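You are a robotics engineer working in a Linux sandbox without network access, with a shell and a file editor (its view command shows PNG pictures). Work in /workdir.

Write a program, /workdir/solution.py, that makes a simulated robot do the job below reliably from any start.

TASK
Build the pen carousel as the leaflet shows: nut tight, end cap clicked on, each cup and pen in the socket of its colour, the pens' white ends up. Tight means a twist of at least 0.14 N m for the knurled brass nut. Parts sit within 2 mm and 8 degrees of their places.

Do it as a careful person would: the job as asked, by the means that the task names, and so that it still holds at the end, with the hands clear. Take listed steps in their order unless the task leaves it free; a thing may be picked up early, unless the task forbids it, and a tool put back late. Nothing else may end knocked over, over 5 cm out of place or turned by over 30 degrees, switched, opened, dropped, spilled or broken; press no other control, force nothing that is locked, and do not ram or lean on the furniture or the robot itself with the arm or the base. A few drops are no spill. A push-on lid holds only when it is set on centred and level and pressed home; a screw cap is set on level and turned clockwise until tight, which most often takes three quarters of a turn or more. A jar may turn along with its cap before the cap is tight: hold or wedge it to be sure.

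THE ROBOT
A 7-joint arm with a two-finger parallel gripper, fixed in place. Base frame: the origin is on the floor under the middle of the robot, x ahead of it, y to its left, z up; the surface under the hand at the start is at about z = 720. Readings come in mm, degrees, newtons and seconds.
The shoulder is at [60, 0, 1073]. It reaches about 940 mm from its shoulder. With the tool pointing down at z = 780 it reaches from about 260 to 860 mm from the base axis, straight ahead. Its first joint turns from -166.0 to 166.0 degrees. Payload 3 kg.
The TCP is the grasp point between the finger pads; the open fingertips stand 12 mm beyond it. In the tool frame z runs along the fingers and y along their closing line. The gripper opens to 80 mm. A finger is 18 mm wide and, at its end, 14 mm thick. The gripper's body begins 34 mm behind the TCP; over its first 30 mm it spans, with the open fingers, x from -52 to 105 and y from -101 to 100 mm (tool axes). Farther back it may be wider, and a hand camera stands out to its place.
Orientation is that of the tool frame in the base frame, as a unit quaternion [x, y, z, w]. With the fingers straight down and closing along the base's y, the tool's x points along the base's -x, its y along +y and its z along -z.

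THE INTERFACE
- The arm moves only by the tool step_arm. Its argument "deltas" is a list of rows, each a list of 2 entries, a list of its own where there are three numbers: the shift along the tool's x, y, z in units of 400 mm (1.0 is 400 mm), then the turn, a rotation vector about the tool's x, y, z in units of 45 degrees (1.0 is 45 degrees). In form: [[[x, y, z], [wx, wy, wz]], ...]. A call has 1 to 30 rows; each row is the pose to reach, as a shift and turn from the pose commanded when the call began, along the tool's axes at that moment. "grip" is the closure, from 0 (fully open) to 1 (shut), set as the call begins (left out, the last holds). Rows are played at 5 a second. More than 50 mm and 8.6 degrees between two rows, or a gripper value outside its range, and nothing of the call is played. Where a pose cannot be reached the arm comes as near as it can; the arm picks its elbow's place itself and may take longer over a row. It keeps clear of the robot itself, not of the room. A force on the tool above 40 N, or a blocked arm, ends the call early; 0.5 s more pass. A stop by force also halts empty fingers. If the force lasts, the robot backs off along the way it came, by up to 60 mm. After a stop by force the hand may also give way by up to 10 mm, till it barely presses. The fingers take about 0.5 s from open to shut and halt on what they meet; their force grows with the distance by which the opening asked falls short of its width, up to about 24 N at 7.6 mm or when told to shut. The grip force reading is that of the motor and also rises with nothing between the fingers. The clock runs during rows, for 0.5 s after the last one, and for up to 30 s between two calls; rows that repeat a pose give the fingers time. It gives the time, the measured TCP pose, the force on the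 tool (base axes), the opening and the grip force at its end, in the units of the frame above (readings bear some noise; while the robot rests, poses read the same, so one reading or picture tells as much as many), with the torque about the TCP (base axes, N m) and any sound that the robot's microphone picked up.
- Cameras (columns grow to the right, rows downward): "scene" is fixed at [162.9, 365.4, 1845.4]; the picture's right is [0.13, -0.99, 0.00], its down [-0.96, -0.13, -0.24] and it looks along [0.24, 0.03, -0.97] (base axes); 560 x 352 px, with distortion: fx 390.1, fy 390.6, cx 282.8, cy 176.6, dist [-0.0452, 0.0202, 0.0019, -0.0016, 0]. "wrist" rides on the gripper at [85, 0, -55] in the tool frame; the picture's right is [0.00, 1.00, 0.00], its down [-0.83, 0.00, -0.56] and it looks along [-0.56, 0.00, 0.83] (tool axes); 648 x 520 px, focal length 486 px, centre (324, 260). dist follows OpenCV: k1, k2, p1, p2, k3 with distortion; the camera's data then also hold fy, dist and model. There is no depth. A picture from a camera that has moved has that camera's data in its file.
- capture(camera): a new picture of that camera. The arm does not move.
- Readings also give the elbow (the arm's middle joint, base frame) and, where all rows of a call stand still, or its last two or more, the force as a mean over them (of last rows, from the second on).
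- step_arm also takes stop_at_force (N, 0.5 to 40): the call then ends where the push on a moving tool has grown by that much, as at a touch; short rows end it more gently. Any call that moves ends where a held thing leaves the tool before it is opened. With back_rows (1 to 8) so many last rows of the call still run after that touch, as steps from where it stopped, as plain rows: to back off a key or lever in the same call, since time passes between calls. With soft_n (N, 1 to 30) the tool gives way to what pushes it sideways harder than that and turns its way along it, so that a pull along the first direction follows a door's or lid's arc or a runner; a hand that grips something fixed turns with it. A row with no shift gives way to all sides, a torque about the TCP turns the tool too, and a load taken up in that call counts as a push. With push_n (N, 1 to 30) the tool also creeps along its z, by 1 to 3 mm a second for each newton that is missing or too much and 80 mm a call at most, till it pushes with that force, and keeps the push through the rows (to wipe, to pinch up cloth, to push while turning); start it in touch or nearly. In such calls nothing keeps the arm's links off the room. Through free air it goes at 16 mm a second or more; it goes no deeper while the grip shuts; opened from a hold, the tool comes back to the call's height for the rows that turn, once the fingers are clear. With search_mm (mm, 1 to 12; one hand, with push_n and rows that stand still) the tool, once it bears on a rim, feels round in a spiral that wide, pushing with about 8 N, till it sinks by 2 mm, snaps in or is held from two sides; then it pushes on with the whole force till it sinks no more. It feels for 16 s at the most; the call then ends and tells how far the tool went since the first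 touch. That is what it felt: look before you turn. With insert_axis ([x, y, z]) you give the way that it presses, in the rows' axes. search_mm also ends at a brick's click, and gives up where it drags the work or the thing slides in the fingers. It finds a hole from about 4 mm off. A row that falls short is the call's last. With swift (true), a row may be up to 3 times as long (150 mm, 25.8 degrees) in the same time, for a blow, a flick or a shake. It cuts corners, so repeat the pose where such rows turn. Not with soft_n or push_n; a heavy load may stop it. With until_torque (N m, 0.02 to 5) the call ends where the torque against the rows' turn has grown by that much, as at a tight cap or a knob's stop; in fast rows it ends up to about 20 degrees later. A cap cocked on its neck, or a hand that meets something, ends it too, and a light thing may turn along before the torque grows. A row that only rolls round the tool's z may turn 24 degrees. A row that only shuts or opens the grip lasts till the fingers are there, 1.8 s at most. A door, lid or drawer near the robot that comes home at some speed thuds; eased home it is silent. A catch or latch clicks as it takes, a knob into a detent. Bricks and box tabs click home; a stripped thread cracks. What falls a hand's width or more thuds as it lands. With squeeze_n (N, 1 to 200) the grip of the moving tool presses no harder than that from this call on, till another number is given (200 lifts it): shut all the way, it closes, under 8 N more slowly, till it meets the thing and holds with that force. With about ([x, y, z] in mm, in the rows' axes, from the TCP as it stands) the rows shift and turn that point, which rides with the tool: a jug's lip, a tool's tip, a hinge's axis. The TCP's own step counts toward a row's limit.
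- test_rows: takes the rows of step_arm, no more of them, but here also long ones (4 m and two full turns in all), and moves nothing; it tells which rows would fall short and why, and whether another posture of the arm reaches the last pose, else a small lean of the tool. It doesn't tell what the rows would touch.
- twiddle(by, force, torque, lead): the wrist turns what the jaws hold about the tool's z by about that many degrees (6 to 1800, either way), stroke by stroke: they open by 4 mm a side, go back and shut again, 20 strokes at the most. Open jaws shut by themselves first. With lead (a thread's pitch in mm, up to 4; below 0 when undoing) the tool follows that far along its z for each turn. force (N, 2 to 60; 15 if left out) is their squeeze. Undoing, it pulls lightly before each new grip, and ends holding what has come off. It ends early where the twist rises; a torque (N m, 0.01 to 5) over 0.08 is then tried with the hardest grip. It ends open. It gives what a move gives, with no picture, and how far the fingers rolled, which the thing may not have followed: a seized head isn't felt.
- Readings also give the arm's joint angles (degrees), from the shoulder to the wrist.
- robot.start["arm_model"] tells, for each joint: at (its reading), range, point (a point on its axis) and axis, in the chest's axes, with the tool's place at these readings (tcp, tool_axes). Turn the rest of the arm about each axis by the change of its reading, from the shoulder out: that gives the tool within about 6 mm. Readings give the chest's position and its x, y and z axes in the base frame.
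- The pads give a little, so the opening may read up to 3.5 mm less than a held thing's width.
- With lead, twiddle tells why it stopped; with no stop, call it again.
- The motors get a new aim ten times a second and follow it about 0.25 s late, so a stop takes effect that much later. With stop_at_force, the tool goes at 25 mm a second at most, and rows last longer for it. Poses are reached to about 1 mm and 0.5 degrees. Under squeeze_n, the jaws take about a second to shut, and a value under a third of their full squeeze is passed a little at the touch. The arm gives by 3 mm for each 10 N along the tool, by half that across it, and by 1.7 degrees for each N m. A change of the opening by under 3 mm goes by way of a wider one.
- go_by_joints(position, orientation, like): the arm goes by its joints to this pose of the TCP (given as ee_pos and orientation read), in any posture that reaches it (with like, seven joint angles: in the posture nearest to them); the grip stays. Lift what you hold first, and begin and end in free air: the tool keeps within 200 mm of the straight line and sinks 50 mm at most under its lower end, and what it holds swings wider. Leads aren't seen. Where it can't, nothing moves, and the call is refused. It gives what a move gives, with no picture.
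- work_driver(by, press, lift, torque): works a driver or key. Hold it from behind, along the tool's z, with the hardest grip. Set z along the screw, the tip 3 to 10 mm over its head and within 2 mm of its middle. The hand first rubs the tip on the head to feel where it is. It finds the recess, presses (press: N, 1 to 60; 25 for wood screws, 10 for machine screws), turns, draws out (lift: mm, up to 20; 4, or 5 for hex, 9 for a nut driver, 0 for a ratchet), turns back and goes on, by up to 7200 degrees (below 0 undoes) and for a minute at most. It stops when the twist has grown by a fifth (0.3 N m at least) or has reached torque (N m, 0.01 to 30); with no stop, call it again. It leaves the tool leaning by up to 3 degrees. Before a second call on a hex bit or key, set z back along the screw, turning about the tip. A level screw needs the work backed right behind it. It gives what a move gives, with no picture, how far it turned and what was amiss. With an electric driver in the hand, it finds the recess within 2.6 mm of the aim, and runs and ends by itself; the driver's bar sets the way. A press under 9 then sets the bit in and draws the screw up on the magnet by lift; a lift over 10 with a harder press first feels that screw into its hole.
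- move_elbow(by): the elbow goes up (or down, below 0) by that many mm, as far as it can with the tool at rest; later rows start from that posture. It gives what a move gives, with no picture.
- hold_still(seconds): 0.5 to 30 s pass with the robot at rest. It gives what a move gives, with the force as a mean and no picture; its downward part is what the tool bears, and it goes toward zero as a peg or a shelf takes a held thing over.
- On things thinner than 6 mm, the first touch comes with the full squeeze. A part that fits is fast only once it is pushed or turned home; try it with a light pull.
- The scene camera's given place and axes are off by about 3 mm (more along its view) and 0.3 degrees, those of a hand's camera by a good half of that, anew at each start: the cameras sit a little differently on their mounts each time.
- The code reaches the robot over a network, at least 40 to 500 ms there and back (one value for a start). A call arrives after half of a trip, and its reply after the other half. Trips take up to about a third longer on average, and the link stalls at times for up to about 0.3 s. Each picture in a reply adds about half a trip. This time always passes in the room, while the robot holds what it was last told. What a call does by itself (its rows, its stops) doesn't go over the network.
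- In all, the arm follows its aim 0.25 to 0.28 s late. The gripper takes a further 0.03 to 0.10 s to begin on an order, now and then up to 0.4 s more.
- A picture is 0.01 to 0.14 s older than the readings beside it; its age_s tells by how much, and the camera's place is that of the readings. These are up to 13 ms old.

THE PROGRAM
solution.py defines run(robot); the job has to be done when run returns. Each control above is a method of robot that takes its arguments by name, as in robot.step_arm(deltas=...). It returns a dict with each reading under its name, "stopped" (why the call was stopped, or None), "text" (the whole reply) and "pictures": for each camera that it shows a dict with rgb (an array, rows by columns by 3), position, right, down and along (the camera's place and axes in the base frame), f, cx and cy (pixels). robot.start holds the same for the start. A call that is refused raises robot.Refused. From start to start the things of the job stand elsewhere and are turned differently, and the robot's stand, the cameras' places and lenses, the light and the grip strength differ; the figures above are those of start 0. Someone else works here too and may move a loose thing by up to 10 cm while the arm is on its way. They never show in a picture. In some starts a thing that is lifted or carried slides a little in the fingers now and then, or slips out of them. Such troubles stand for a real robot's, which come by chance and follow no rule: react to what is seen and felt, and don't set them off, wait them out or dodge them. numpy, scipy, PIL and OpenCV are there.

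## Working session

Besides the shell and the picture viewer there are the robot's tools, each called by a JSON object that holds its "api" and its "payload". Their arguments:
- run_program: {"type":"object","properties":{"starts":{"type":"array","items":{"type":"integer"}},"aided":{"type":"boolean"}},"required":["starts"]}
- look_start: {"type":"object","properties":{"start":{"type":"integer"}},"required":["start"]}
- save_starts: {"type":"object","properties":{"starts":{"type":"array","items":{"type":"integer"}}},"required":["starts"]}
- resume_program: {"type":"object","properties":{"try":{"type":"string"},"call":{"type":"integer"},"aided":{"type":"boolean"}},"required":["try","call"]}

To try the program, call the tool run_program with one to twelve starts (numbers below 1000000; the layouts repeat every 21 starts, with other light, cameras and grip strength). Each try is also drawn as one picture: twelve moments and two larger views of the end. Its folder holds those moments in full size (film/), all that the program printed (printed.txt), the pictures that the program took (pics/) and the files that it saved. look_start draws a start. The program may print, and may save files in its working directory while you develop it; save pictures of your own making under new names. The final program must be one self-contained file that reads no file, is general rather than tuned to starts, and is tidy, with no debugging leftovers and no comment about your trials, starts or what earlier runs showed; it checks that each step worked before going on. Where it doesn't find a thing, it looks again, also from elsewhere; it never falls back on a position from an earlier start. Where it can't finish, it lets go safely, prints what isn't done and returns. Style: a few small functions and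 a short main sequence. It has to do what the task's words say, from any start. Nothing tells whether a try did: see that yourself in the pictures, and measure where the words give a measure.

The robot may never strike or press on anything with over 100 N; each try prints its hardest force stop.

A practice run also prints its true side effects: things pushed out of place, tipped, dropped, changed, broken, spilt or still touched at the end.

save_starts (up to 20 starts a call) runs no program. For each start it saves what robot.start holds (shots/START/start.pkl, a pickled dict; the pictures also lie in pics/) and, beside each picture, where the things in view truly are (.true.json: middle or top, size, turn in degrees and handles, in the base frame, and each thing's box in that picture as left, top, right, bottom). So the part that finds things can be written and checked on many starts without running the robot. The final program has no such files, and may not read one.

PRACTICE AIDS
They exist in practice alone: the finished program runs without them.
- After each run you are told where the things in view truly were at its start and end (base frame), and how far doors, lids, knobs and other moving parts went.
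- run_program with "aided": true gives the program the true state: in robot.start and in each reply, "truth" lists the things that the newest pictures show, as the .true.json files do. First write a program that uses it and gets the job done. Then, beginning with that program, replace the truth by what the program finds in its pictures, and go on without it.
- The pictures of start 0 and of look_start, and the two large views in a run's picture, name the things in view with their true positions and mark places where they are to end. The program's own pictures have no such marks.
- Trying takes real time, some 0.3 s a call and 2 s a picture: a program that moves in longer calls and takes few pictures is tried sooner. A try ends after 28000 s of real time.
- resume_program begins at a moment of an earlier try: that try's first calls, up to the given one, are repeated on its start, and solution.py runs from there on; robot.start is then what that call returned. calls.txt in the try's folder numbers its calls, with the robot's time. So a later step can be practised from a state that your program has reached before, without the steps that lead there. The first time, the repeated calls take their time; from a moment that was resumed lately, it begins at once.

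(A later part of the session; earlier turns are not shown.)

```bash
cd /workdir; ls; wc src/*.py; cat src/a_kit.py
```

```text
dev
pics
runs
shots
solution.py
src
src_016
src_018
src_019
start0
v
  245  1310 10148 src/a_kit.py
  561  3645 28222 src/b_vision.py
  248  1452 11803 src/c_arm.py
  348  2073 17975 src/d_bench.py
  475  2595 22517 src/e_job.py
   73   603  5138 src/z_dev.py
 1950 11678 95803 total
"""Builds the pen carousel: finds the parts with the wrist camera and fits them in the leaflet's order.

Lengths are in mm and angles in degrees. A pose is a 4 x 4 matrix in the base frame; a part's
origin is the middle of its underside, and its z runs up its axis.
"""
import itertools
import re
from dataclasses import dataclass, field
from functools import cached_property

import cv2
import numpy as np
from scipy import ndimage
from scipy.optimize import least_squares, linear_sum_assignment
from scipy.spatial import ConvexHull
from scipy.spatial.transform import Rotation

TABLE = 720.0
SHOULDER = np.array([60.0, 0.0, 1073.0])
X, Y, Z = np.eye(3)
COLOURS = ("red", "orange", "yellow", "green", "blue", "purple")  # anticlockwise on the turntable


# ---------------------------------------------------------------- geometry

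def pose(position=(0, 0, 0), turn=(0, 0, 0)):
    """The pose with this position and rotation vector, or a stack of them."""
    rotation = Rotation.from_rotvec(np.asarray(turn, float), degrees=True).as_matrix()
    m = np.zeros(rotation.shape[:-2] + (4, 4))
    m[..., :3, :3], m[..., :3, 3], m[..., 3, 3] = rotation, position, 1
    return m


def apply(m, points):
    return np.asarray(points, float) @ m[:3, :3].T + m[:3, 3]


def heading(angle):
    return np.array([np.cos(np.radians(angle)), np.sin(np.radians(angle)), 0.0])


def angle_of(vector):
    return np.degrees(np.arctan2(vector[1], vector[0]))


def direction(lean, angle):
    return np.sin(np.radians(lean)) * heading(angle) + np.cos(np.radians(lean)) * Z


def lean_of(vector):
    return np.degrees(np.arctan2(np.hypot(*vector[:2]), vector[2]))


def wrap(angle):
    return (angle + 180) % 360 - 180


def motion_between(before, after):
    """The shift and turn in the table's plane that best takes some points to others."""
    a, b = ((points - points.mean(0)) @ (1, 1j, 0) for points in (before, after))
    return pose(after.mean(0), np.angle(b @ a.conj(), deg=True) * Z) @ pose(-before.mean(0))


def raised(m, by):
    return pose(by * Z) @ m


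def sixfold(distance, *sizes):
    return [(*(distance * heading(60 * k))[:2], *sizes) for k in range(6)]


# ---------------------------------------------------------------- the kit

@dataclass
class Shape:
    """What a kind of part looks like, in its own frame."""
    body: list                                  # stacked cylinders: radius, bottom, top
    rims: list                                  # circular edges on the axis: height, radius
    marks: list                                 # coloured annuli: tint, height, inner and outer radius
    walls: list = field(default_factory=list)   # cylinders whose sides show: radius, bottom, top
    lines: list = field(default_factory=list)   # further circular edges: x, y, height, radius
    hexes: list = field(default_factory=list)   # hexagonal edges: height, half width across flats
    bosses: list = field(default_factory=list)  # cylinders that show only in outline: x, y, radius, bottom, top
    skin: str = ""                              # its tint from any side, if that tells it from the rest
    leans: range = range(0, 181, 30)            # angles at which it may come to rest after a fall
    reversible: bool = False                    # fits either way up
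    width: float = 0.0                          # between the fingers
    hold: float = 0.0                           # height of the TCP above the underside when gripped
    ledge: float = 0.0                          # height of the surface under the fingertips then
    mouth: float = 0.0                          # height above the table at which it meets its place
    seat: float = 0.0                           # height of the underside above the table when fitted

    @property
    def radius(self):
        return max(r for r, _, _ in self.body)

    @property
    def height(self):
        return max(top for _, _, top in self.body)

    @property
    def flat(self):
        """Too wide to come to rest on its side. Such a part's turn about its axis is measured, too."""
        return self.radius > 40


def underside(radius):
    return [(0, 0, 0, radius)]


SHAPES = {
    "turntable": Shape(
        [(97.7, 0, 6), (11, 6, 68)], [(6, 97.7)], [("pale", 6, 0, 96), ("vivid", 13, 50, 90)],
        lines=[(0, 0, 68, 4.35)], bosses=sixfold(70, 25.35, 6, 13.8) + sixfold(33, 9.5, 6, 11.8),
        leans=range(0, 25, 6), width=22, hold=69, mouth=128, seat=24),
    "foot": Shape(
        [(70, 0, 8), (4, 8, 128)], [(8, 70)], [("dark", 10, 0, 67)], walls=[(4, 30, 124)]),
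    "ring": Shape(
        [(44, 0, 6), (17, 6, 16)], [(6, 44)], [("pale", 6, 0, 43)],
        lines=sixfold(33, 6, 6.6), hexes=[(16, 11.3)],
        leans=range(0, 41, 10), width=35, ledge=6, mouth=92, seat=76),
    "bearing": Shape(
        [(22, 0, 10)], [(10, 22), (10.3, 17.9), (10.3, 9)], [("grey", 10, 6, 21), ("dark", 10, 10, 17)],
        walls=[(22, 1, 9)], skin="grey", leans=range(0, 91, 15),
        reversible=True, width=44, mouth=128, seat=14),
    "cup": Shape(
        [(22, 0, 42)], [(42, 22), (42, 20)], [("own", 42, 20, 22), ("own", 38, 0, 21)],
        walls=[(22, 2, 40)], lines=underside(22), skin="own", width=44, hold=40, mouth=38, seat=30),
    "nut": Shape(
        [(13.7, 0, 14)], [(14, 13.7), (13.3, 4.35)], [("brass", 14, 6, 13)],
        walls=[(13.7, 1, 13)], lines=underside(13.6), skin="brass",
        leans=range(0, 91, 30), reversible=True, width=27.5, mouth=128, seat=102.5),
    "collar": Shape(
        [(15, 0, 9)], [(8.5, 15), (8.2, 4.35)], [("grey", 9, 6, 14), ("wood", 5, 19, 23)],
        walls=[(15, 1, 8)], lines=[(0, 0, 0.4, 15), (0, 0, 0.8, 4.35)], skin="grey",
        leans=range(0, 91, 18), reversible=True, width=30, mouth=128, seat=92),
    "sleeve": Shape(
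        [(17, 0, 46)], [(45.5, 17), (45.5, 13.1)], [("wood", 46, 14, 16), ("wood", 20, 0, 16)],
        walls=[(17, 2, 44)], lines=underside(17), skin="light wood",
        leans=range(0, 91, 30), reversible=True, width=34, hold=46, mouth=92, seat=30),
    "cap": Shape(
        [(9, 0, 14), (4, 14, 19)], [(15.3, 8.1)], [("dark", 15, 0, 7), ("wood", 12, 14, 19)],
        walls=[(9, 1, 13)], lines=underside(9), skin="dark", width=18, hold=15, mouth=128, seat=118),
    "pen": Shape(
        [(6, 0, 133.4), (4.3, 133.4, 135)], [(133.4, 5.8)], [("pale", 133, 0, 4), ("not pale", 133, 8, 11)],
        walls=[(6, 10, 120)], lines=[(0, 0, z, 6) for z in (0, 92.5, 95, 126)], skin="own",
        width=12, hold=128, mouth=82, seat=30),
}
PEN_BAND, PEN_END = 93.5, 126.0     # where a pen's silver band is, and where its white end begins
BLOCK_HEIGHT = 37.0
PEN_IN_BLOCK = 8.0      # height of a pen's tip above the table
LEAFLET_WIDTH = 420.0

TINTS = {               # hue, saturation, and brightness relative to the table's
    "red": ((-15, 11), (0.35, 1), (0.15, 9)),
    "orange": ((11, 31), (0.6, 1), (0.2, 9)),
    "yellow": ((35, 65), (0.5, 1), (0.2, 9)),
    "green": ((85, 165), (0.25, 1), (0.1, 9)),
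    "blue": ((200, 245), (0.3, 1), (0.1, 9)),
    "purple": ((252, 305), (0.25, 1), (0.1, 9)),
    "brass": ((33, 66), (0.17, 1), (0.3, 9)),
    "wood": ((12, 42), (0.17, 0.66), (0.15, 9)),
    "light wood": ((12, 45), (0.12, 0.55), (1.25, 9)),
    "vivid": ((-20, 340), (0.35, 1), (0.1, 9)),
    "grey": ((-20, 340), (0, 0.22), (0, 9)),
    "dark": ((-20, 340), (0, 0.27), (0, 0.95)),
    "pale": ((-20, 340), (0, 0.22), (0.95, 9)),
}
WOOD = np.array([1.0, 0.775, 0.59])     # the table's colour in white light
PEN_HUES = dict(zip(COLOURS, (3, 21, 54, 132, -141, -108)))     # counted round the table's colour, which pens mirror


@dataclass(eq=False)
class Part:
    kind: str
    colour: str = ""
    pose: np.ndarray = None
    fitted: bool = False

    @property
    def name(self):
        return f"{self.colour} {self.kind}".strip()

    @property
    def shape(self):
        return SHAPES[self.kind]

    @property
    def place(self):
        return self.pose[:3, 3]

    @property
    def axis(self):
        return self.pose[:3, 2]

    @property
    def middle(self):
        return self.place + self.shape.height / 2 * self.axis

    @property
    def upright(self):
        return lean_of(self.axis) < 9

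    @property
    def standing(self):
        return self.upright and abs(self.place[2] - self.rest) < 3

    @property
    def top(self):
        return max(column[4] for column in self.columns())

    @property
    def rest(self):
        """Height of the underside while the part stands where it belongs."""
        return TABLE + (self.shape.seat if self.fitted else PEN_IN_BLOCK * (self.kind == "pen"))

    def span(self, tool):
        """Its width between the fingers of a hand in this pose."""
        return self.shape.height if abs(self.axis @ tool[:3, 1]) > 0.7 else self.shape.width

    def tint(self, name):
        return self.colour if name == "own" else name

    def columns(self):
        """The part as upright cylinders: x, y, radius, bottom, top."""
        columns = []
        for radius, bottom, top in self.shape.body:
            if abs(self.axis[2]) > 0.999:
                heights = sorted(self.place[2] + self.axis[2] * np.array([bottom, top]))
                columns.append((*(self.place + (bottom + top) / 2 * self.axis)[:2], radius, *heights))
                continue
            count = int((top - bottom) / radius) + 1
            half = radius * np.hypot(*self.axis[:2]) + (top - bottom) / count / 2 * abs(self.axis[2])
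            for along in np.linspace(bottom, top, 2 * count + 1)[1::2]:
                x, y, z = self.place + along * self.axis
                columns.append((x, y, radius * (1.1 - 0.1 * abs(self.axis[2])), z - half, z + half))
        return columns

    def sockets(self):
        return [(*apply(self.pose, (x, y, 0))[:2], radius, self.place[2] + bottom, self.place[2] + top)
                for x, y, radius, bottom, top in self.shape.bosses]

    def lay(self, middle, axis):
        """Gives the part this middle and axis, with its y level."""
        self.pose = pose(middle, angle_of(axis) * Z) @ pose(turn=lean_of(axis) * Y) @ pose(-self.shape.height / 2 * Z)
```

```bash
cd /workdir; cat src/b_vision.py
```

```text
# ---------------------------------------------------------------- pictures

def finger_boxes(opening):
    """The fingers as boxes in the tool frame: lowest and highest corner."""
    half = opening / 2
    one = [((-10, half, -5), (10, half + 15, 12.5)), ((-11, half + 8, -13), (11, half + 21, -5)),
           ((-11, half + 11, -34), (11, half + 27, -13))]
    return one + [((a[0], -b[1], a[2]), (b[0], -a[1], b[2])) for a, b in one]


def box_points(box, step=1000.0):
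    """Points on a box's surface, its corners among them."""
    axes = [np.linspace(a, b, int(np.ceil((b - a) / step)) + 1) for a, b in zip(*box)]
    grid = np.stack(np.meshgrid(*axes), -1).reshape(-1, 3)
    return grid[((grid == box[0]) | (grid == box[1])).any(1)]


def unobstructed(points, eye, columns):
    """Which points the eye sees past these upright cylinders."""
    seen, ray = np.ones(len(points), bool), eye - points
    for x, y, radius, bottom, top in columns:
        enter, leave = np.sort([np.clip((z - points[:, 2]) / ray[:, 2], 0, 1) for z in (bottom + 0.2, top - 0.2)], 0)
        offset = points[:, :2] - (x, y)
        nearest = np.clip(-(offset * ray[:, :2]).sum(1) / (ray[:, :2] ** 2).sum(1), enter, leave)
        seen &= (leave <= enter) | (np.linalg.norm(offset + nearest[:, None] * ray[:, :2], axis=1) > radius - 0.2)
    return seen


def to_hsv(rgb):
    hue, saturation, value = cv2.split(cv2.cvtColor(rgb.astype(np.float32), cv2.COLOR_RGB2HSV))
    return (hue + 20) % 360 - 20, saturation, value


def grain(image):
    """Edge direction per pixel as (cos 2a, sin 2a), fading to zero where there is no clear edge."""
    level = np.log(image + 25)
    gx, gy = (cv2.Sobel(level, cv2.CV_32F, dx, 1 - dx, scale=1 / 8) for dx in (1, 0))
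    xx, yy, xy = (cv2.GaussianBlur((a * b).sum(2), (0, 0), 0.7) for a, b in ((gx, gx), (gy, gy), (gx, gy)))
    return np.dstack([xx - yy, 2 * xy]) / (xx + yy + 0.05 ** 2)[..., None]


def camera_pose(picture):
    axes = np.transpose([picture[axis] for axis in ("right", "down", "along")])
    return pose(picture["position"], Rotation.from_matrix(axes).as_rotvec(degrees=True))


class Optics:
    """What is learnt about the wrist camera: its colour cast and how it really sits on its mount."""

    def __init__(self, to_tool):
        self.to_tool = to_tool
        self.gains = np.ones(3)
        self.mount = np.zeros(6)

    def balance(self, views):
        pixels = np.vstack([view.raw[::4, ::4].reshape(-1, 3) for view in views])
        hue, saturation, _ = (channel[0] for channel in to_hsv(pixels[None]))
        wood = pixels[(hue > 10) & (hue < 40) & (saturation > 0.28) & (saturation < 0.7)]
        self.gains = WOOD / np.median(wood / wood[:, :1], axis=0)


class View:
    """One picture of the wrist camera."""

    def __init__(self, picture, opening, optics):
        self.raw = np.asarray(picture["rgb"])
        self.lens = np.array([[picture["f"], 0, picture["cx"]], [0, picture["f"], picture["cy"]], [0, 0, 1]])
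        self.nominal = camera_pose(picture)
        self.opening, self.optics = opening, optics
        self.tints, self.sighted = {}, {}

    @property
    def tool(self):
        return self.nominal @ self.optics.to_tool

    @property
    def camera(self):
        return self.nominal @ pose(self.optics.mount[:3], self.optics.mount[3:])

    def project(self, points):
        q = apply(np.linalg.inv(self.camera), points) @ self.lens.T
        return q[..., :2] / np.maximum(q[..., 2:], 1)

    @cached_property
    def image(self):
        burnt = self.raw.max(2, keepdims=True) > 250
        return cv2.GaussianBlur((self.raw * np.where(burnt, 1, self.optics.gains)).astype(np.float32), (0, 0), 0.7)

    @cached_property
    def paleness(self):
        return self.image.min(2)

    @cached_property
    def grain(self):
        return grain(self.image)

    @cached_property
    def clear(self):
        """The pixels that the fingers leave free."""
        mask = np.pad(np.ones(np.subtract(self.raw.shape[:2], 2), np.uint8), 1)
        for box in finger_boxes(self.opening):
            mask[self.silhouette(apply(self.tool, box_points(box)))] = 0
        return cv2.erode(mask, np.ones((7, 7), np.uint8)).astype(np.float32)

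    @cached_property
    def hsv(self):
        hue, saturation, value = to_hsv(self.image)
        wood = (hue > 15) & (hue < 36) & (saturation > 0.25) & (saturation < 0.6)
        return hue, saturation, value / np.median(value[wood] if wood.mean() > 0.02 else value)

    def tint(self, name):
        if name.startswith("not "):
            return self.clear - self.tint(name[4:])
        if name not in self.tints:
            inside = [(channel >= low) & (channel <= high) for channel, (low, high) in zip(self.hsv, TINTS[name])]
            self.tints[name] = np.all(inside, axis=0)
        return self.tints[name] * self.clear

    def sample(self, layer, pixels):
        values = cv2.remap(layer, pixels.astype(np.float32).reshape(-1, *pixels.shape[-2:]), None, cv2.INTER_LINEAR)
        return values.reshape(pixels.shape[:-1] + layer.shape[2:])

    def silhouette(self, points):
        """The pixels that the convex hull of the points covers."""
        hull = cv2.convexHull(np.clip(self.project(points), -9999, 9999).astype(np.int32))
        return cv2.fillConvexPoly(np.zeros(self.raw.shape[:2], np.uint8), hull, 1) > 0

    def shows(self, points, columns=()):
        """Which points are in the picture and hidden neither by a finger nor by an upright cylinder."""
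        in_picture = self.sample(self.clear, self.project(points)) > 0.9
        return in_picture & unobstructed(points, self.camera[:3, 3], columns)

    def everywhere(self, parts):
        """The sightings of parts of one kind anywhere in the picture."""
        new = [part for part in parts if part not in self.sighted]
        if new:
            eye, along = self.camera[:3, 3], self.camera[:3, 2]
            drop = eye[2] - TABLE
            self.sighted.update(sightings(self, new, eye - along * drop / along[2], 0.8 * drop))
        return self.sighted

    def ground(self, test):
        """The pixels whose rays meet the table's plane at points that pass a test."""
        rows, columns = self.raw.shape[:2]
        pixels = np.mgrid[2:columns:4, 2:rows:4, 1:2].T[0]
        rays, eye = pixels @ np.linalg.inv(self.lens).T @ self.camera[:3, :3].T, self.camera[:3, 3]
        points = eye + rays * (TABLE - eye[2]) / np.minimum(rays[..., 2:], -1e-3)
        return test(points.reshape(-1, 3)).reshape(pixels.shape[:2]).repeat(4, 0).repeat(4, 1)[:rows, :columns]

    def flatten(self, layer, z, corner, size, cell=1.0):
        """A layer of the picture laid onto a level grid at height z."""
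        plane = np.array([[cell, 0, corner[0]], [0, cell, corner[1]], [0, 0, z], [0, 0, 1]])
        warp = self.lens @ np.linalg.inv(self.camera)[:3] @ plane
        return cv2.warpPerspective(layer, warp, size, flags=cv2.INTER_LINEAR | cv2.WARP_INVERSE_MAP)


# ---------------------------------------------------------------- finding things

CELL = 1.5      # of the grids on which things are sought


def annulus(inner, outer):
    """An averaging kernel over an annulus, and the direction of each of its cells."""
    span = np.arange(-int(outer / CELL) - 1, int(outer / CELL) + 2)
    dx, dy = np.meshgrid(span, span)
    distance = np.hypot(dx, dy)
    weight = np.clip(outer / CELL + 0.5 - distance, 0, 1) * np.clip(distance - inner / CELL + 0.5, 0, 1)
    return (weight / weight.sum()).astype(np.float32), np.arctan2(dy, dx).astype(np.float32)


def roundness(view, z, radius, corner, size):
    """For each cell of a grid, how clearly a circle at this height shows round it."""
    fine = view.flatten(view.image, z, corner - CELL / 4, (2 * size, 2 * size), CELL / 2)
    cos, sin = cv2.split(cv2.resize(grain(fine), (size, size), interpolation=cv2.INTER_AREA))
    weight, angle = annulus(radius - CELL / 2, radius + CELL / 2)
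    return cv2.filter2D(cos, -1, weight * np.cos(2 * angle)) + cv2.filter2D(sin, -1, weight * np.sin(2 * angle))


def rims_showing(view, part, base, corner, size):
    """For each cell of a grid, how clearly the rims show of a part that stands there at this height."""
    return np.clip(np.mean([roundness(view, base + z, radius, corner, size) for z, radius in part.shape.rims], 0), 0, 1)


def marks_showing(view, part, base, corner, size, marks):
    """The same for its coloured marks."""
    layers = [view.flatten(view.tint(part.tint(tint)), base + z, corner, (size, size), CELL) for tint, z, _, _ in marks]
    shares = [cv2.filter2D(layer, -1, annulus(*mark[2:])[0]) for layer, mark in zip(layers, marks)]
    return np.clip(shares, 0, 1).prod(0) ** (1 / len(marks))


def peaks(scores, corner, count):
    """The highest peaks of a grid: score, x, y."""
    found = []
    for _ in range(count):
        _, best, _, cell = cv2.minMaxLoc(scores)
        found.append((best, *(corner + CELL * np.array(cell))))
        cv2.circle(scores, cell, int(12 / CELL), 0, -1)
    return found


def sightings(view, parts, centre, reach):
    """For standing parts of one kind, the places within reach of the centre that look most like each."""
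    shape, base = parts[0].shape, parts[0].rest
    half = int((reach + shape.radius + 12) / CELL)
    corner, size = np.asarray(centre[:2]) - half * CELL, 2 * half + 1
    rims = rims_showing(view, parts[0], base, corner, size)
    rims *= cv2.circle(np.zeros_like(rims), (half, half), int(reach / CELL), 1, -1)
    return {part: peaks(rims * marks_showing(view, part, base, corner, size, shape.marks), corner, 8) for part in parts}


def mosaic(views, tint, corner, size, cell):
    """The share of the views in which each cell of the table's plane has this tint."""
    hits = sum(view.flatten(view.tint(tint), TABLE + 1, corner, (size, size), cell) for view in views)
    looks = sum(view.flatten(view.clear, TABLE + 1, corner, (size, size), cell) for view in views)
    return hits / np.maximum(looks, 0.5)


def find_table(views, centre):
    """The lines that bound the table top, each as its outward normal and its offset, and the places that aren't bare."""
    cell, size = 10.0, 201
    corner = centre[:2] - cell * (size // 2)
    wood = mosaic(views, "wood", corner, size, cell)
    labels = ndimage.label(ndimage.binary_opening(wood > 0.8, iterations=2))[0]
    top = labels == np.bincount(labels[labels > 0]).argmax()
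    bare, covered = (corner + cell * np.argwhere(cells)[:, ::-1] for cells in (top, wood < 0.5))
    return ConvexHull(bare).equations - (0, 0, 15), covered


def find_leaflet(views, centre):
    """The pose of the leaflet's lower edge near the centre: x points away from its face, y along it."""
    cell, size = 3.0, 401
    corner = centre[:2] - cell * (size // 2)
    paper, wood = (mosaic(views, tint, corner, size, cell) for tint in ("pale", "wood"))
    length = int(LEAFLET_WIDTH / cell)
    best = (-1, None)
    for angle in angle_of(centre - SHOULDER) + np.arange(-75, 75, 1.5):
        spin = cv2.getRotationMatrix2D((size // 2, size // 2), angle, 1)
        p, w = (cv2.warpAffine(layer, spin, (size, size)) for layer in (paper, wood))
        ends = cv2.blur(w, (8, 10))
        score = (np.roll(cv2.blur(p, (3, length)), -2, 1) * np.roll(cv2.blur(w, (5, length)), 4, 1)
                 * np.roll(1 - cv2.blur(w, (25, length)), -13, 1)
                 * (0.3 + np.roll(ends, (length // 2 + 8, -3), (0, 1)) + np.roll(ends, (-length // 2 - 8, -3), (0, 1))))
        _, value, _, at = cv2.minMaxLoc(score)
        if value > best[0]:
            best = (value, pose(centre, angle * Z) @ pose((*(cell * (np.array(at) - size // 2)), 0)))
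    return best


# ---------------------------------------------------------------- measuring things

def circle(radius):
    """Points on a level circle, and its direction at each."""
    around = np.linspace(0, 2 * np.pi, int(16 + 1.2 * radius), endpoint=False)
    cos, sin = np.cos(around), np.sin(around)
    return radius * np.c_[cos, sin, 0 * cos], np.c_[-sin, cos, 0 * cos]


def outline(part, view):
    """Points on the part's edges as this view sees them, and the edges' directions, in the base frame."""
    shape, points, tangents = part.shape, [], []
    for x, y, z, radius in [(0, 0, z, radius) for z, radius in shape.rims] + shape.lines:
        ring, along = circle(radius)
        points.append(ring + (x, y, z))
        tangents.append(along)
    eye = apply(np.linalg.inv(part.pose), view.camera[:3, 3])
    for x, y, radius, bottom, top in shape.bosses:
        ring, along = circle(radius)
        far = ring @ (eye - (x, y, 0)) < radius ** 2
        points.append(ring + (x, y, 0) + np.outer(np.where(far, top, bottom), Z))
        tangents.append(along)
    for radius, bottom, top in shape.walls:
        heights = np.linspace(bottom, top, int(5 + (top - bottom) / 4))
        spread = np.degrees(np.arccos(min(radius / np.hypot(*eye[:2]), 1)))
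        for side in (-spread, spread):
            points.append(radius * heading(angle_of(eye) + side) + np.outer(heights, Z))
            tangents.append(np.tile(Z, (len(heights), 1)))
    for z, apothem in shape.hexes:
        for angle in range(0, 360, 60):
            along = heading(angle + 90)
            points.append(apothem * (heading(angle) + np.outer(np.linspace(-0.4, 0.4, 5), along)) + z * Z)
            tangents.append(np.tile(along, (5, 1)))
    return apply(part.pose, np.vstack(points)), np.vstack(tangents) @ part.pose[:3, :3].T


def visible_outline(parts, view, others):
    """The same for several parts, without what they, the others or the fingers hide."""
    points, tangents = [], []
    for part in parts:
        p, t = outline(part, view)
        blockers = [c for q in parts if q is not part for c in q.columns()]
        blockers += [(x, y, r + 1.5, low - 1, high + 1) for q in others for x, y, r, low, high in q.columns()]
        seen = view.shows(p, blockers) & faces(part, p, view)
        if part.kind == "pen" and part.upright:
            seen &= p[:, 2] > TABLE + BLOCK_HEIGHT
        points.append(p[seen])
        tangents.append(t[seen])
    return np.vstack(points), np.vstack(tangents)


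def faces(part, points, view):
    """Which points the part itself doesn't hide, however it is tilted."""
    inward = np.linalg.inv(part.pose)
    local, eye = apply(inward, points), apply(inward, view.camera[:3, 3])
    solids = [(0, 0, radius, bottom, top - 0.6) for radius, bottom, top in part.shape.body] + part.shape.bosses
    return unobstructed(local, eye, solids)


def normals(view, points, tangents):
    """Where the points lie in the picture, and the direction across their edges there."""
    pixels = view.project(points)
    along = view.project(points + 0.1 * tangents) - pixels
    along /= np.linalg.norm(along, axis=-1, keepdims=True) + 1e-9
    return pixels, along[..., ::-1] * (1, -1)


def match(view, points, tangents, layer):
    """How well the picture's edge runs along the given one at each point (-1 to 1)."""
    pixels, across = normals(view, points, tangents)
    (dx, dy), (cos, sin) = np.moveaxis(across, -1, 0), np.moveaxis(view.sample(layer, pixels), -1, 0)
    return cos * (dx * dx - dy * dy) + sin * 2 * dx * dy


def agreement(views, parts, others=(), least=16):
    """How well the pictures show the parts' edges where they should be (-1 to 1), less if few points are in view."""
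    edges = [(view, *visible_outline(parts, view, others)) for view in views]
    matches = np.concatenate([match(view, p, t, view.grain) for view, p, t in edges if len(p)] + [[]])
    return matches.sum() / max(len(matches), least)


def nearest_edges(view, layer, points, tangents, window):
    """The picture's edge beside each point, within a window of some pixels: place, normal, strength."""
    pixels, across = normals(view, points, tangents)
    steps = np.arange(-window - 1, window + 1.01, 0.25)
    profile = 0
    for shift in (-1, 0, 1):
        spots = pixels[:, None] + steps[:, None] * across[:, None] + shift * (across[:, ::-1] * (1, -1))[:, None]
        profile += np.atleast_3d(cv2.remap(layer, spots.astype(np.float32), None, cv2.INTER_CUBIC)) / 3
    slope = np.linalg.norm(profile[:, 4:] - profile[:, :-4], axis=2)
    before, here, after, steps = slope[:, :-2], slope[:, 1:-1], slope[:, 2:], steps[3:-3]
    merit = ((here >= before) & (here > after)) * here * np.exp(-0.5 * (steps / window) ** 2)
    at = (np.arange(len(points)), merit.argmax(1))
    offset = steps[at[1]] + 0.125 * (before - after)[at] / np.minimum((before - 2 * here + after)[at], -1e-6)
    return pixels + np.clip(offset, -window, window)[:, None] * across, across, merit[at]


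def shifted(frame, twist):
    """The motion, in the base frame, of a shift and turn along a frame's axes."""
    return frame @ pose(twist[..., :3], twist[..., 3:]) @ np.linalg.inv(frame)


def refine(views, parts, frame, spread, others=(), windows=(5, 3, 2, 1.5), mount_spread=(0,) * 6):
    """Moves the parts, as one body, till their edges lie on those in the pictures.

    The spreads say how far the body may be off along and about the frame's axes, and the camera on its mount.
    """
    optics = views[0].optics
    spread = np.r_[spread, mount_spread]
    free, change = spread > 0, np.zeros(12)
    first_poses, first_mount = [part.pose for part in parts], optics.mount
    for window in windows:
        undo, pairs = np.linalg.inv(shifted(frame, change[:6])), []
        for view in views:
            points, tangents = visible_outline(parts, view, others)
            if len(points):
                layer = view.paleness if parts[0].shape.bosses else view.image
                pixels, across, strength = nearest_edges(view, layer, points, tangents, window)
                pairs.append((view, apply(undo, points), pixels, across * (strength > 4)[:, None]))

        def misfit(values):
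            change[free] = values
            optics.mount, motion = first_mount + change[6:], shifted(frame, change[:6])
            gaps = [((view.project(apply(motion, points)) - pixels) * across).sum(1)
                    for view, points, pixels, across in pairs]
            gaps = np.concatenate(gaps + [[]]) / (window / 3)
            return np.r_[gaps / np.sqrt(1 + gaps ** 2), values / spread[free]]

        misfit(least_squares(misfit, change[free], x_scale=spread[free], max_nfev=8).x)
        for part, first in zip(parts, first_poses):
            part.pose = shifted(frame, change[:6]) @ first


def scan(views, parts, frame, ranges, others=(), blur=1.0):
    """Moves the parts, as one body, to the best of all shifts and turns along the frame's axes in the ranges."""
    motions = shifted(frame, np.stack(np.meshgrid(*ranges), -1).reshape(-1, 6))
    turns, scores, count = motions[:, :3, :3].swapaxes(1, 2), np.zeros(len(motions)), 0
    for view in views:
        points, tangents = (edge[::len(edge) // 90 + 1] for edge in visible_outline(parts, view, others))
        if len(points):
            layer = cv2.GaussianBlur(view.grain, (0, 0), blur)
            scores += match(view, points @ turns + motions[:, None, :3, 3], tangents @ turns, layer).sum(1)
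            count += len(points)
    for part in parts:
        part.pose = motions[scores.argmax()] @ part.pose
    return scores.max() / max(count, 16)


def track(view, part, frame, spread, ranges, others):
    """Measures a part that may have shifted within the ranges along the frame's axes, and returns its agreement."""
    expected, fits = part.pose, []
    for moved in (False, True):
        part.pose = expected
        if moved:
            scan([view], [part], frame, ranges, others, 2)
            if part.kind == "ring":
                orient([view], part, others)
        refine([view], [part], frame, spread, others, (6, 4, 2.5, 2))
        fits.append((agreement([view], [part], others) - 0.06 * moved, part.pose))
    score, part.pose = max(fits, key=lambda fit: fit[0])
    return score


def socket_turn(views, turntable, others=()):
    """By how much the turntable's pose must turn for its coloured sockets to lie on those in the pictures."""
    angles, votes = np.arange(360.0), np.zeros(360)
    spots = [(70 + r * np.cos(a), r * np.sin(a), 13.5) for r in (15, 24) for a in np.arange(0, 6.28, 0.35)]
    points = np.vstack([apply(turntable.pose @ pose(turn=angle * Z), spots) for angle in angles])
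    for view in views:
        seen, pixels = view.shows(points, [c for q in others for c in q.columns()]), view.project(points)
        for k, colour in enumerate(COLOURS):
            votes += np.roll((view.sample(view.tint(colour), pixels) * seen).reshape(360, -1).sum(1), -60 * k)
    return angles[votes.argmax()]


def white_end_shows(views, pen):
    end = apply(pen.pose, [(0, 0, pen.shape.height)])
    return any(view.sample(view.tint("grey"), view.project(end))[0] > 0.5 for view in views)


def pen_hue(views, pen, others):
    """The hue of an upright pen's near side, to compare with PEN_HUES."""
    total = np.zeros(3)
    for view in views:
        front = pen.shape.radius * heading(angle_of(view.camera[:3, 3] - pen.place))
        points = pen.place + front + np.outer(np.linspace(0.28, 0.88, 20) * pen.shape.height, Z)
        seen = view.shows(points, [(x, y, r + 2, *ends) for q in others for x, y, r, *ends in q.columns()])
        if seen.sum() > 5:
            pixels = view.project(points[seen])
            colour = np.median(view.sample(view.image, pixels), axis=0)
            total += (colour / colour.sum() - WOOD / WOOD.sum()) * np.linalg.norm(pixels[0] - pixels[-1])
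    red, green, blue = total
    return angle_of((red - (green + blue) / 2, 0.866 * (green - blue)))


# ---------------------------------------------------------------- finding what has fallen

ANYHOW = (5, 5, 5, 10, 10, 0)       # spreads of a thing that may lie at any angle, along its own axes


def perches(views, part, centre, reach):
    """Where the middle may be of a part that lies roughly level, be it on other things; the likeliest first."""
    marks = [mark for mark in part.shape.marks if mark[2] < part.shape.radius]
    half = int((reach + part.shape.radius) / CELL)
    corner, size, found = np.asarray(centre[:2]) - half * CELL, 2 * half + 1, []
    for base in TABLE + np.arange(0, 97, 6):
        scores = sum((rims_showing(view, part, base, corner, size) + 0.1)
                     * marks_showing(view, part, base, corner, size, marks) for view in views)
        found += [(*peak, base + part.shape.height / 2) for peak in peaks(scores, corner, 6)]
    found = np.array(sorted(found, reverse=True))[:, 1:]
    return [p for i, p in enumerate(found) if np.all(np.linalg.norm((found[:i] - p)[:, :2], axis=1) > 20)]


def clouds(views, tint, centre, reach, columns, allowed, cell=3.0):
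    """Clouds of allowed points near the centre that have the tint in most views, the largest first.

    The columns are things already known; where they or the background have the tint themselves, they don't count.
    """
    size, heights = int(2 * reach / cell), np.arange(TABLE + 4, TABLE + 170, cell)
    corner = np.asarray(centre[:2]) - reach
    hits, looks = np.zeros((2, len(heights), size, size), np.float32)
    for view in views:
        tinted, counted = view.tint(tint), view.clear.copy()
        regions = [view.silhouette(np.vstack([circle(radius + 2)[0] + (x, y, z) for z in (bottom - 1, top + 1)]))
                   for x, y, radius, bottom, top in columns]
        for inside in regions + [~view.ground(lambda points: allowed(points + 5 * Z))]:
            if tinted[inside].sum() > 0.3 * view.clear[inside].sum():
                counted[inside] = 0
        hits += [view.flatten(tinted * counted, z, corner, (size, size), cell) for z in heights]
        looks += [view.flatten(counted, z, corner, (size, size), cell) for z in heights]
    share = ndimage.uniform_filter(hits / (looks + min(0.2 * len(views), 1)), 3)
    layer, row, column = np.nonzero(share > 0.25)
    points, share = np.c_[corner + cell * np.c_[column, row], heights[layer]], share[layer, row, column]
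    keep = allowed(points)
    for x, y, radius, _, top in columns:
        keep &= (np.hypot(*(points[:, :2] - (x, y)).T) > radius) | (points[:, 2] > top)
    solid = np.zeros(hits.shape, bool)
    solid[layer, row, column] = keep & (share > 0.7 * share[keep].max(initial=0))
    labels = ndimage.label(ndimage.binary_dilation(solid, iterations=3))[0][layer, row, column]
    labels *= solid[layer, row, column]
    return sorted((points[labels == label] for label in set(labels) - {0}), key=len, reverse=True)


def attitudes(part, cloud):
    """The directions that the axis of a part in this cloud of points may have."""
    if part.kind == "pen":
        return np.linalg.svd(cloud - cloud.mean(0), full_matrices=False)[2][:1]
    leans = part.shape.leans
    return [direction(lean, angle) for lean in leans
            for angle in np.linspace(0, 360, int(1 + 500 * np.sin(np.radians(lean)) / leans.step), endpoint=False)]


def fit_to_cloud(views, part, cloud, others):
    """Gives the part the pose near a cloud of points that best explains the pictures' edges."""
    across, guesses = np.arange(-12, 12.1, 3), []
    centre = (np.percentile(cloud, 3, axis=0) + np.percentile(cloud, 97, axis=0)) / 2
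    for axis in attitudes(part, cloud):
        part.lay(centre, axis)
        score = scan(views, [part], pose(centre), (across, across, np.arange(-24, 13, 4), 0, 0, 0), others, 2.5)
        guesses.append((score, part.pose))
    fits = []
    for _, part.pose in sorted(guesses, key=lambda guess: -guess[0])[:4]:
        fits.append((settle(views, part, others), part.pose))
    return max(fits, key=lambda fit: fit[0])


def align_pen(views, pen):
    """Slides and flips a pen along its axis till its colour and its white end lie on those in the pictures."""
    shifts, own = np.arange(-120.0, 121), np.arange(pen.shape.height + 1)
    points, colour, white = pen.middle + np.outer(shifts, pen.axis), 0, 0
    for view in views:
        front = np.cross(pen.axis, np.cross(view.camera[:3, 3] - pen.middle, pen.axis))
        pixels = view.project(points + pen.shape.radius * front / np.linalg.norm(front))
        colour += view.sample(view.tint(pen.colour), pixels)
        white += view.sample(view.tint("grey"), pixels)
    coloured = (own < PEN_END) & (abs(own - PEN_BAND) > 2)
    scores = [np.correlate(colour - 0.3 * colour.max(), coloured[::way]) + np.correlate(white, ~coloured[::way])
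              for way in (1, -1)]
    flipped, first = np.unravel_index(np.argmax(scores), np.shape(scores))
    pen.lay(points[first] + pen.shape.height / 2 * pen.axis, pen.axis * (-1 if flipped else 1))


def orient(views, part, others):
    """Finds what a part's outline leaves open: how the turntable or the ring is turned, or which way a pen points."""
    if part.kind == "turntable":
        part.pose = part.pose @ pose(turn=socket_turn(views, part, others) * Z)
    if part.kind == "ring":
        scan(views, [part], part.pose, (0, 0, 0, 0, 0, np.arange(-30, 30, 2)), others, 2)
    if part.kind == "pen":
        align_pen(views, part)
        scan(views, [part], part.pose, (0, 0, np.arange(-6, 7), 0, 0, 0), others)


def settle(views, part, others):
    """Measures a part that may lie at any angle, and returns its agreement with the pictures.

    One that lies or stands on the table is put exactly so.
    """
    shape = part.shape
    to_middle, spread = pose(shape.height / 2 * Z), ANYHOW[:5] + (10 * shape.flat,)
    refine(views, [part], part.pose @ to_middle, spread, others, (8, 5, 3))
    orient(views, part, others)
    refine(views, [part], part.pose @ to_middle, spread, others)
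    (x, y, z), axis = part.middle, part.axis * (-1 if shape.reversible and part.axis[2] < 0 else 1)
    if lean_of(axis) < 6 and abs(z - shape.height / 2 - part.rest) < 2:
        part.pose = pose((x, y, part.rest), angle_of(part.pose[:, 0]) * Z)
    elif abs(axis[2]) * shape.height < 5 and abs(z - shape.radius - TABLE) < 2.5:
        part.lay((x, y, TABLE + shape.radius), axis * (1, 1, 0))
    elif not shape.flat:
        part.lay((x, y, z), axis)
    return agreement(views, [part], others, 50)
```

```bash
cd /workdir; cat src/c_arm.py
```

```text
# ---------------------------------------------------------------- the hand among the things

FINGERS_DOWN = pose(turn=180 * Y)
FINGERTIP = 12.3        # beyond the TCP
PALM = 34.0             # behind the TCP
FLANGE = 210.0          # behind the TCP, level with the wrist
WRIST_OFFSET = 88.0
UPPER_ARM, FOREARM, FOREARM_RADIUS, FOREARM_KINK = 326.6, 392.8, 53.0, 12.1
LEAST_BEND = -24.0
STRETCHES = (195.0, 711.0)      # from the shoulder to the wrist
ROLLS = (-100.0, 205.0)
HAND = np.vstack([box_points(box, 7.0) for box in (
    ((-23, -103, -75), (23, 103, -PALM)), ((-27, -103, -115), (27, 103, -75)),      # body
    ((-53, -17, -80), (-27, 17, -42)),                                              # box on its side
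    ((76, -14, -82), (108, 14, -48)), ((27, -6, -98), (55, 6, -78)), ((55, -6, -88), (76, 6, -68)),  # camera
    ((-36, -91, -150), (36, -30, -110)))]                                           # cuff
    + [45 * heading(angle) - z * Z for angle in range(0, 360, 10) for z in range(106, 200, 10)])


def tool_pose(position, yaw, tilt=0.0):
    """Fingers down. Yaw 0 has the camera on the -x side; a positive tilt lifts the camera's side."""
    return pose(position, yaw * Z) @ pose(turn=tilt * Y) @ FINGERS_DOWN


def azimuth(position):
    return angle_of(position - SHOULDER)


def roll_of(tool):
    """The wrist's turn: 0 with the camera toward the robot."""
    return wrap(angle_of(tool[:, 1]) - 90 - azimuth(tool[:3, 3]) - 45) + 45


def wrist_of(tool):
    axis = tool[:3, 2]
    flange = tool[:3, 3] - FLANGE * axis
    inward = SHOULDER - flange - axis * ((SHOULDER - flange) @ axis)
    return flange + WRIST_OFFSET * inward / np.linalg.norm(inward)


def forearm_of(tool):
    """The middles of the balls that make up the wrist and the forearm, which bulges to the left."""
    wrist, flange = wrist_of(tool), tool[:3, 3] - FLANGE * tool[:3, 2]
    left = np.cross(tool[:3, 2], wrist - flange) / WRIST_OFFSET
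    spine = [wrist + share * (SHOULDER - wrist) for share in np.linspace(0, 0.3, 10)]
    return np.array([p + side * left for p in spine for side in range(-20, 111, 26)] + [(wrist + flange) / 2, flange])


def stretch(tool):
    return np.linalg.norm(wrist_of(tool) - SHOULDER)


def wrist_bend(tool):
    """By how much the fingers point further down and inward than the forearm does."""
    line, length = wrist_of(tool) - SHOULDER, stretch(tool)
    cosine = (FOREARM ** 2 + length ** 2 - UPPER_ARM ** 2) / (2 * FOREARM * length)
    forearm = lean_of(line) + np.degrees(np.arccos(min(cosine, 1))) + FOREARM_KINK
    return np.degrees(np.arctan2(tool[:3, 2] @ heading(angle_of(line)), tool[2, 2])) % 360 - forearm


def path(start, end):
    """Poses from start to end, a row apart and eased at both ends, that turn the wrist the way its range allows."""
    ends = []
    for tool in (start, end):
        yaw = azimuth(tool[:3, 3]) + roll_of(tool)
        lean = Rotation.from_matrix((pose(turn=-yaw * Z) @ tool @ FINGERS_DOWN)[:3, :3]).as_rotvec(degrees=True)
        ends.append(np.r_[tool[:3, 3], yaw, lean])
    change = ends[1] - ends[0]
    row = np.arange(int(max(np.linalg.norm(change[:3]) / 40, np.linalg.norm(change[3:]) / 8) + 2.7))
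    pace = np.minimum(1, np.minimum((row + 1) / 2, (len(row) - row - 0.5) / 2.5))
    least = min(350, *(np.hypot(*(e[:2] - SHOULDER[:2])) for e in ends))
    poses = []
    for state in ends[0] + np.outer(pace.cumsum() / pace.sum(), change):
        out = state[:2] - SHOULDER[:2]
        state[:2] += out * max(0, least / np.hypot(*out) - 1)
        poses.append(pose(state[:3], state[3] * Z) @ pose(turn=state[4:]) @ FINGERS_DOWN)
    return poses


class Obstacles:
    """Upright cylinders, and convex solids given as a frame and the planes that bound them in it."""

    def __init__(self, columns, solids):
        self.columns, self.solids = np.array(columns).reshape(-1, 5), solids

    def gap(self, points):
        """The least distance of the points from anything, if they come straight down to their places."""
        low, high = points.min(0) - 90, points.max(0) + 90
        x, y, radius, _, top = self.columns.T
        near = (x + radius > low[0]) & (x - radius < high[0]) & (y + radius > low[1]) & (y - radius < high[1])
        x, y, radius, _, top = self.columns[near & (top > low[2])].T
        beside = np.hypot(points[:, :1] - x, points[:, 1:2] - y) - radius
        gaps = [np.hypot(np.maximum(beside, 0), np.maximum(points[:, 2:] - top, 0)).min(initial=90)]
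        for frame, planes in self.solids:
            local = apply(np.linalg.inv(frame), points)
            gaps.append((local @ planes[:, :3].T - planes[:, 3]).max(1).min())
        return min(gaps)

    def room(self, points):
        """The same, with the table counted in."""
        return min(self.gap(points), points[:, 2].min() - TABLE)

    def clearance(self, tool, opening):
        """The least gap that the hand, its fingers and the forearm leave."""
        hand = apply(tool, HAND)
        fingers = apply(tool, np.vstack([box_points(box, 6.0) for box in finger_boxes(opening)]))
        if fingers[:, 2].min() < TABLE + 1:
            return 0.0
        return min(self.room(hand), self.gap(fingers), self.room(forearm_of(tool)) - FOREARM_RADIUS)


def ranked(tools, obstacles, opening, lift=0.0, roll=0.0):
    """The tool poses in reach, best first, each with its clearance. They must also be in reach when lifted."""
    scored = []
    for tool in tools:
        near, *_, far = sorted(stretch(raised(tool, by)) for by in (0, lift / 2, lift))
        tilt = lean_of(-tool[:3, 2])
        if (STRETCHES[0] < near and far < STRETCHES[1] and ROLLS[0] < roll_of(tool) < ROLLS[1]
                and tilt < 55 and wrist_bend(tool) > LEAST_BEND):
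            clearance = obstacles.clearance(tool, opening)
            cost = (-4 * min(clearance, 4) - min(clearance, 12) + 0.3 * tilt + 0.2 * max(0, far - 680, 220 - near)
                    + 0.01 * abs(roll_of(tool) - roll) + 0.05 * max(0, abs(roll_of(tool) - 45) - 120))
            scored.append((cost, clearance, tool))
    return [(clearance, tool) for _, clearance, tool in sorted(scored, key=lambda entry: entry[0])]


# ---------------------------------------------------------------- the arm

class Trouble(Exception):
    """A step didn't go as it should."""


def turn_between(a, b):
    return Rotation.from_matrix(a[:3, :3].T @ b[:3, :3]).as_rotvec(degrees=True)


def alike(a, b):
    return np.linalg.norm(a[:3, 3] - b[:3, 3]) < 15 and np.linalg.norm(turn_between(a, b)) < 14


class Arm:
    """Moves the tool. Rows count from the commanded pose, the aim, which the readings only scatter round."""

    def __init__(self, robot):
        self.robot = robot
        self.bias, self.pairs = np.zeros(3), []
        self.clicked = False    # whether the last sound of a catch was that of its taking
        self.read(robot.start)
        self.optics = Optics(np.linalg.inv(camera_pose(robot.start["pictures"]["wrist"])) @ self.tool)

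    @property
    def position(self):
        return self.tool[:3, 3]

    def read(self, reply, aim=None):
        """Takes in a reply. Without an aim, or far from it, the measured pose becomes the aim."""
        self.tool = pose(reply["ee_pos"] - self.bias, Rotation.from_quat(reply["orientation"]).as_rotvec(degrees=True))
        self.opening, self.elbow = reply["gripper_width"], np.array(reply["elbow"])
        self.aim = self.tool
        if aim is not None:
            error = self.position - aim[:3, 3]
            if np.linalg.norm(error) < 5 and np.linalg.norm(turn_between(aim, self.tool)) < 1:
                self.aim = pose(0.2 * np.clip(error, -1, 1)) @ aim
        for sound in re.findall(r"\b(snap|click|pop)", str(reply.get("heard"))):
            self.clicked = sound != "pop"
        if "left the tool" in str(reply.get("stopped")):
            raise Trouble("it slipped out of the fingers")
        return reply

    def rows(self, poses):
        rows, last = [], np.zeros(3)
        for p in poses:
            turn = turn_between(self.aim, p)
            if np.linalg.norm(turn - last) > 180:
                turn -= 360 * turn / np.linalg.norm(turn)
            rows.append([(apply(np.linalg.inv(self.aim), p[:3, 3]) / 400).tolist(), (turn / 45).tolist()])
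            last = turn
        return rows

    def step(self, poses, **options):
        reply, aim = self.robot.step_arm(deltas=self.rows(poses), **options), poses[-1]
        if "leant on" in reply["text"] and aim[2, 3] < self.aim[2, 3]:
            self.read(reply)
            self.rise_to(self.aim[2, 3] + 30)
            raise Trouble("the arm touched something")
        if "out of reach" in reply["text"] and np.linalg.norm(reply["ee_pos"] - self.bias - aim[:3, 3]) > 4:
            self.read(reply)
            raise Trouble("it is out of the arm's reach")
        if "on the row's line" in str(reply["stopped"]):
            way = aim[:3, 3] - self.aim[:3, 3]
            aim = pose(way * (way @ (reply["ee_pos"] - self.bias - aim[:3, 3])) / (way @ way + 1e-9)) @ aim
        elif reply["stopped"] or "push_n" in options:
            aim = None
        return self.read(reply, aim)

    def reaches(self, poses):
        picked = poses[::-1][::len(poses) // 30 + 1][::-1]
        return not self.robot.test_rows(deltas=self.rows(picked)).get("would fall short")

    def follow(self, poses, opening=None):
        """Moves through free air."""
        options = {} if opening is None else {"grip": float(np.clip(1 - opening / 80, 0, 1))}
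        for first in range(0, len(poses), 21):
            reply = self.step(poses[first:first + 21], **options)
            if reply["stopped"]:
                raise Trouble(f"the arm was stopped: {reply['stopped']}")

    def move(self, tool, opening=None):
        self.follow(path(self.aim, tool), opening)

    def lift_elbow(self):
        """Brings an elbow that has wandered sideways back over the arm."""
        if abs((self.elbow - SHOULDER) @ heading(azimuth(wrist_of(self.tool)) + 90)) > 30:
            self.read(self.robot.move_elbow(by=150), self.aim)

    def rise_to(self, height):
        if height > self.aim[2, 3] + 0.5:
            self.move(raised(self.aim, height - self.aim[2, 3]))

    def feel(self, position, step, force):
        """Goes straight to a position in short rows. True if it got there without the push growing by that force."""
        way = position - self.aim[:3, 3]
        shares = np.linspace(0, 1, int(np.linalg.norm(way) / step) + 2)[1:]
        poses = [pose(way * share) @ self.aim for share in shares]
        return not any(self.step(poses[first:first + 30], stop_at_force=force)["stopped"]
                       for first in range(0, len(poses), 30))

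    def push(self, force, rows=2, **options):
        """Presses straight down."""
        return self.step([self.aim] * rows, push_n=force, insert_axis=(-self.aim[2, :3]).tolist(), **options)

    def grip(self, opening):
        self.follow([self.aim], opening)

    def look(self):
        view = View(self.robot.capture(camera="wrist")["pictures"]["wrist"], self.opening, self.optics)
        self.pairs.append((view.nominal, self.position + self.bias))
        return view

    def learn_bias(self):
        """Tells the constant error of the position readings from the camera's offset, by the pictures so far."""
        terms = np.vstack([np.c_[camera[:3, :3], np.eye(3)] for camera, _ in self.pairs] + [0.3 * np.eye(3, 6, 3)])
        gaps = np.concatenate([reading - camera[:3, 3] for camera, reading in self.pairs] + [np.zeros(3)])
        self.optics.to_tool[:3, 3], bias = np.linalg.lstsq(terms, gaps, rcond=None)[0].reshape(2, 3)
        self.tool, self.aim = (pose(self.bias - bias) @ tool for tool in (self.tool, self.aim))
        self.bias = bias
```

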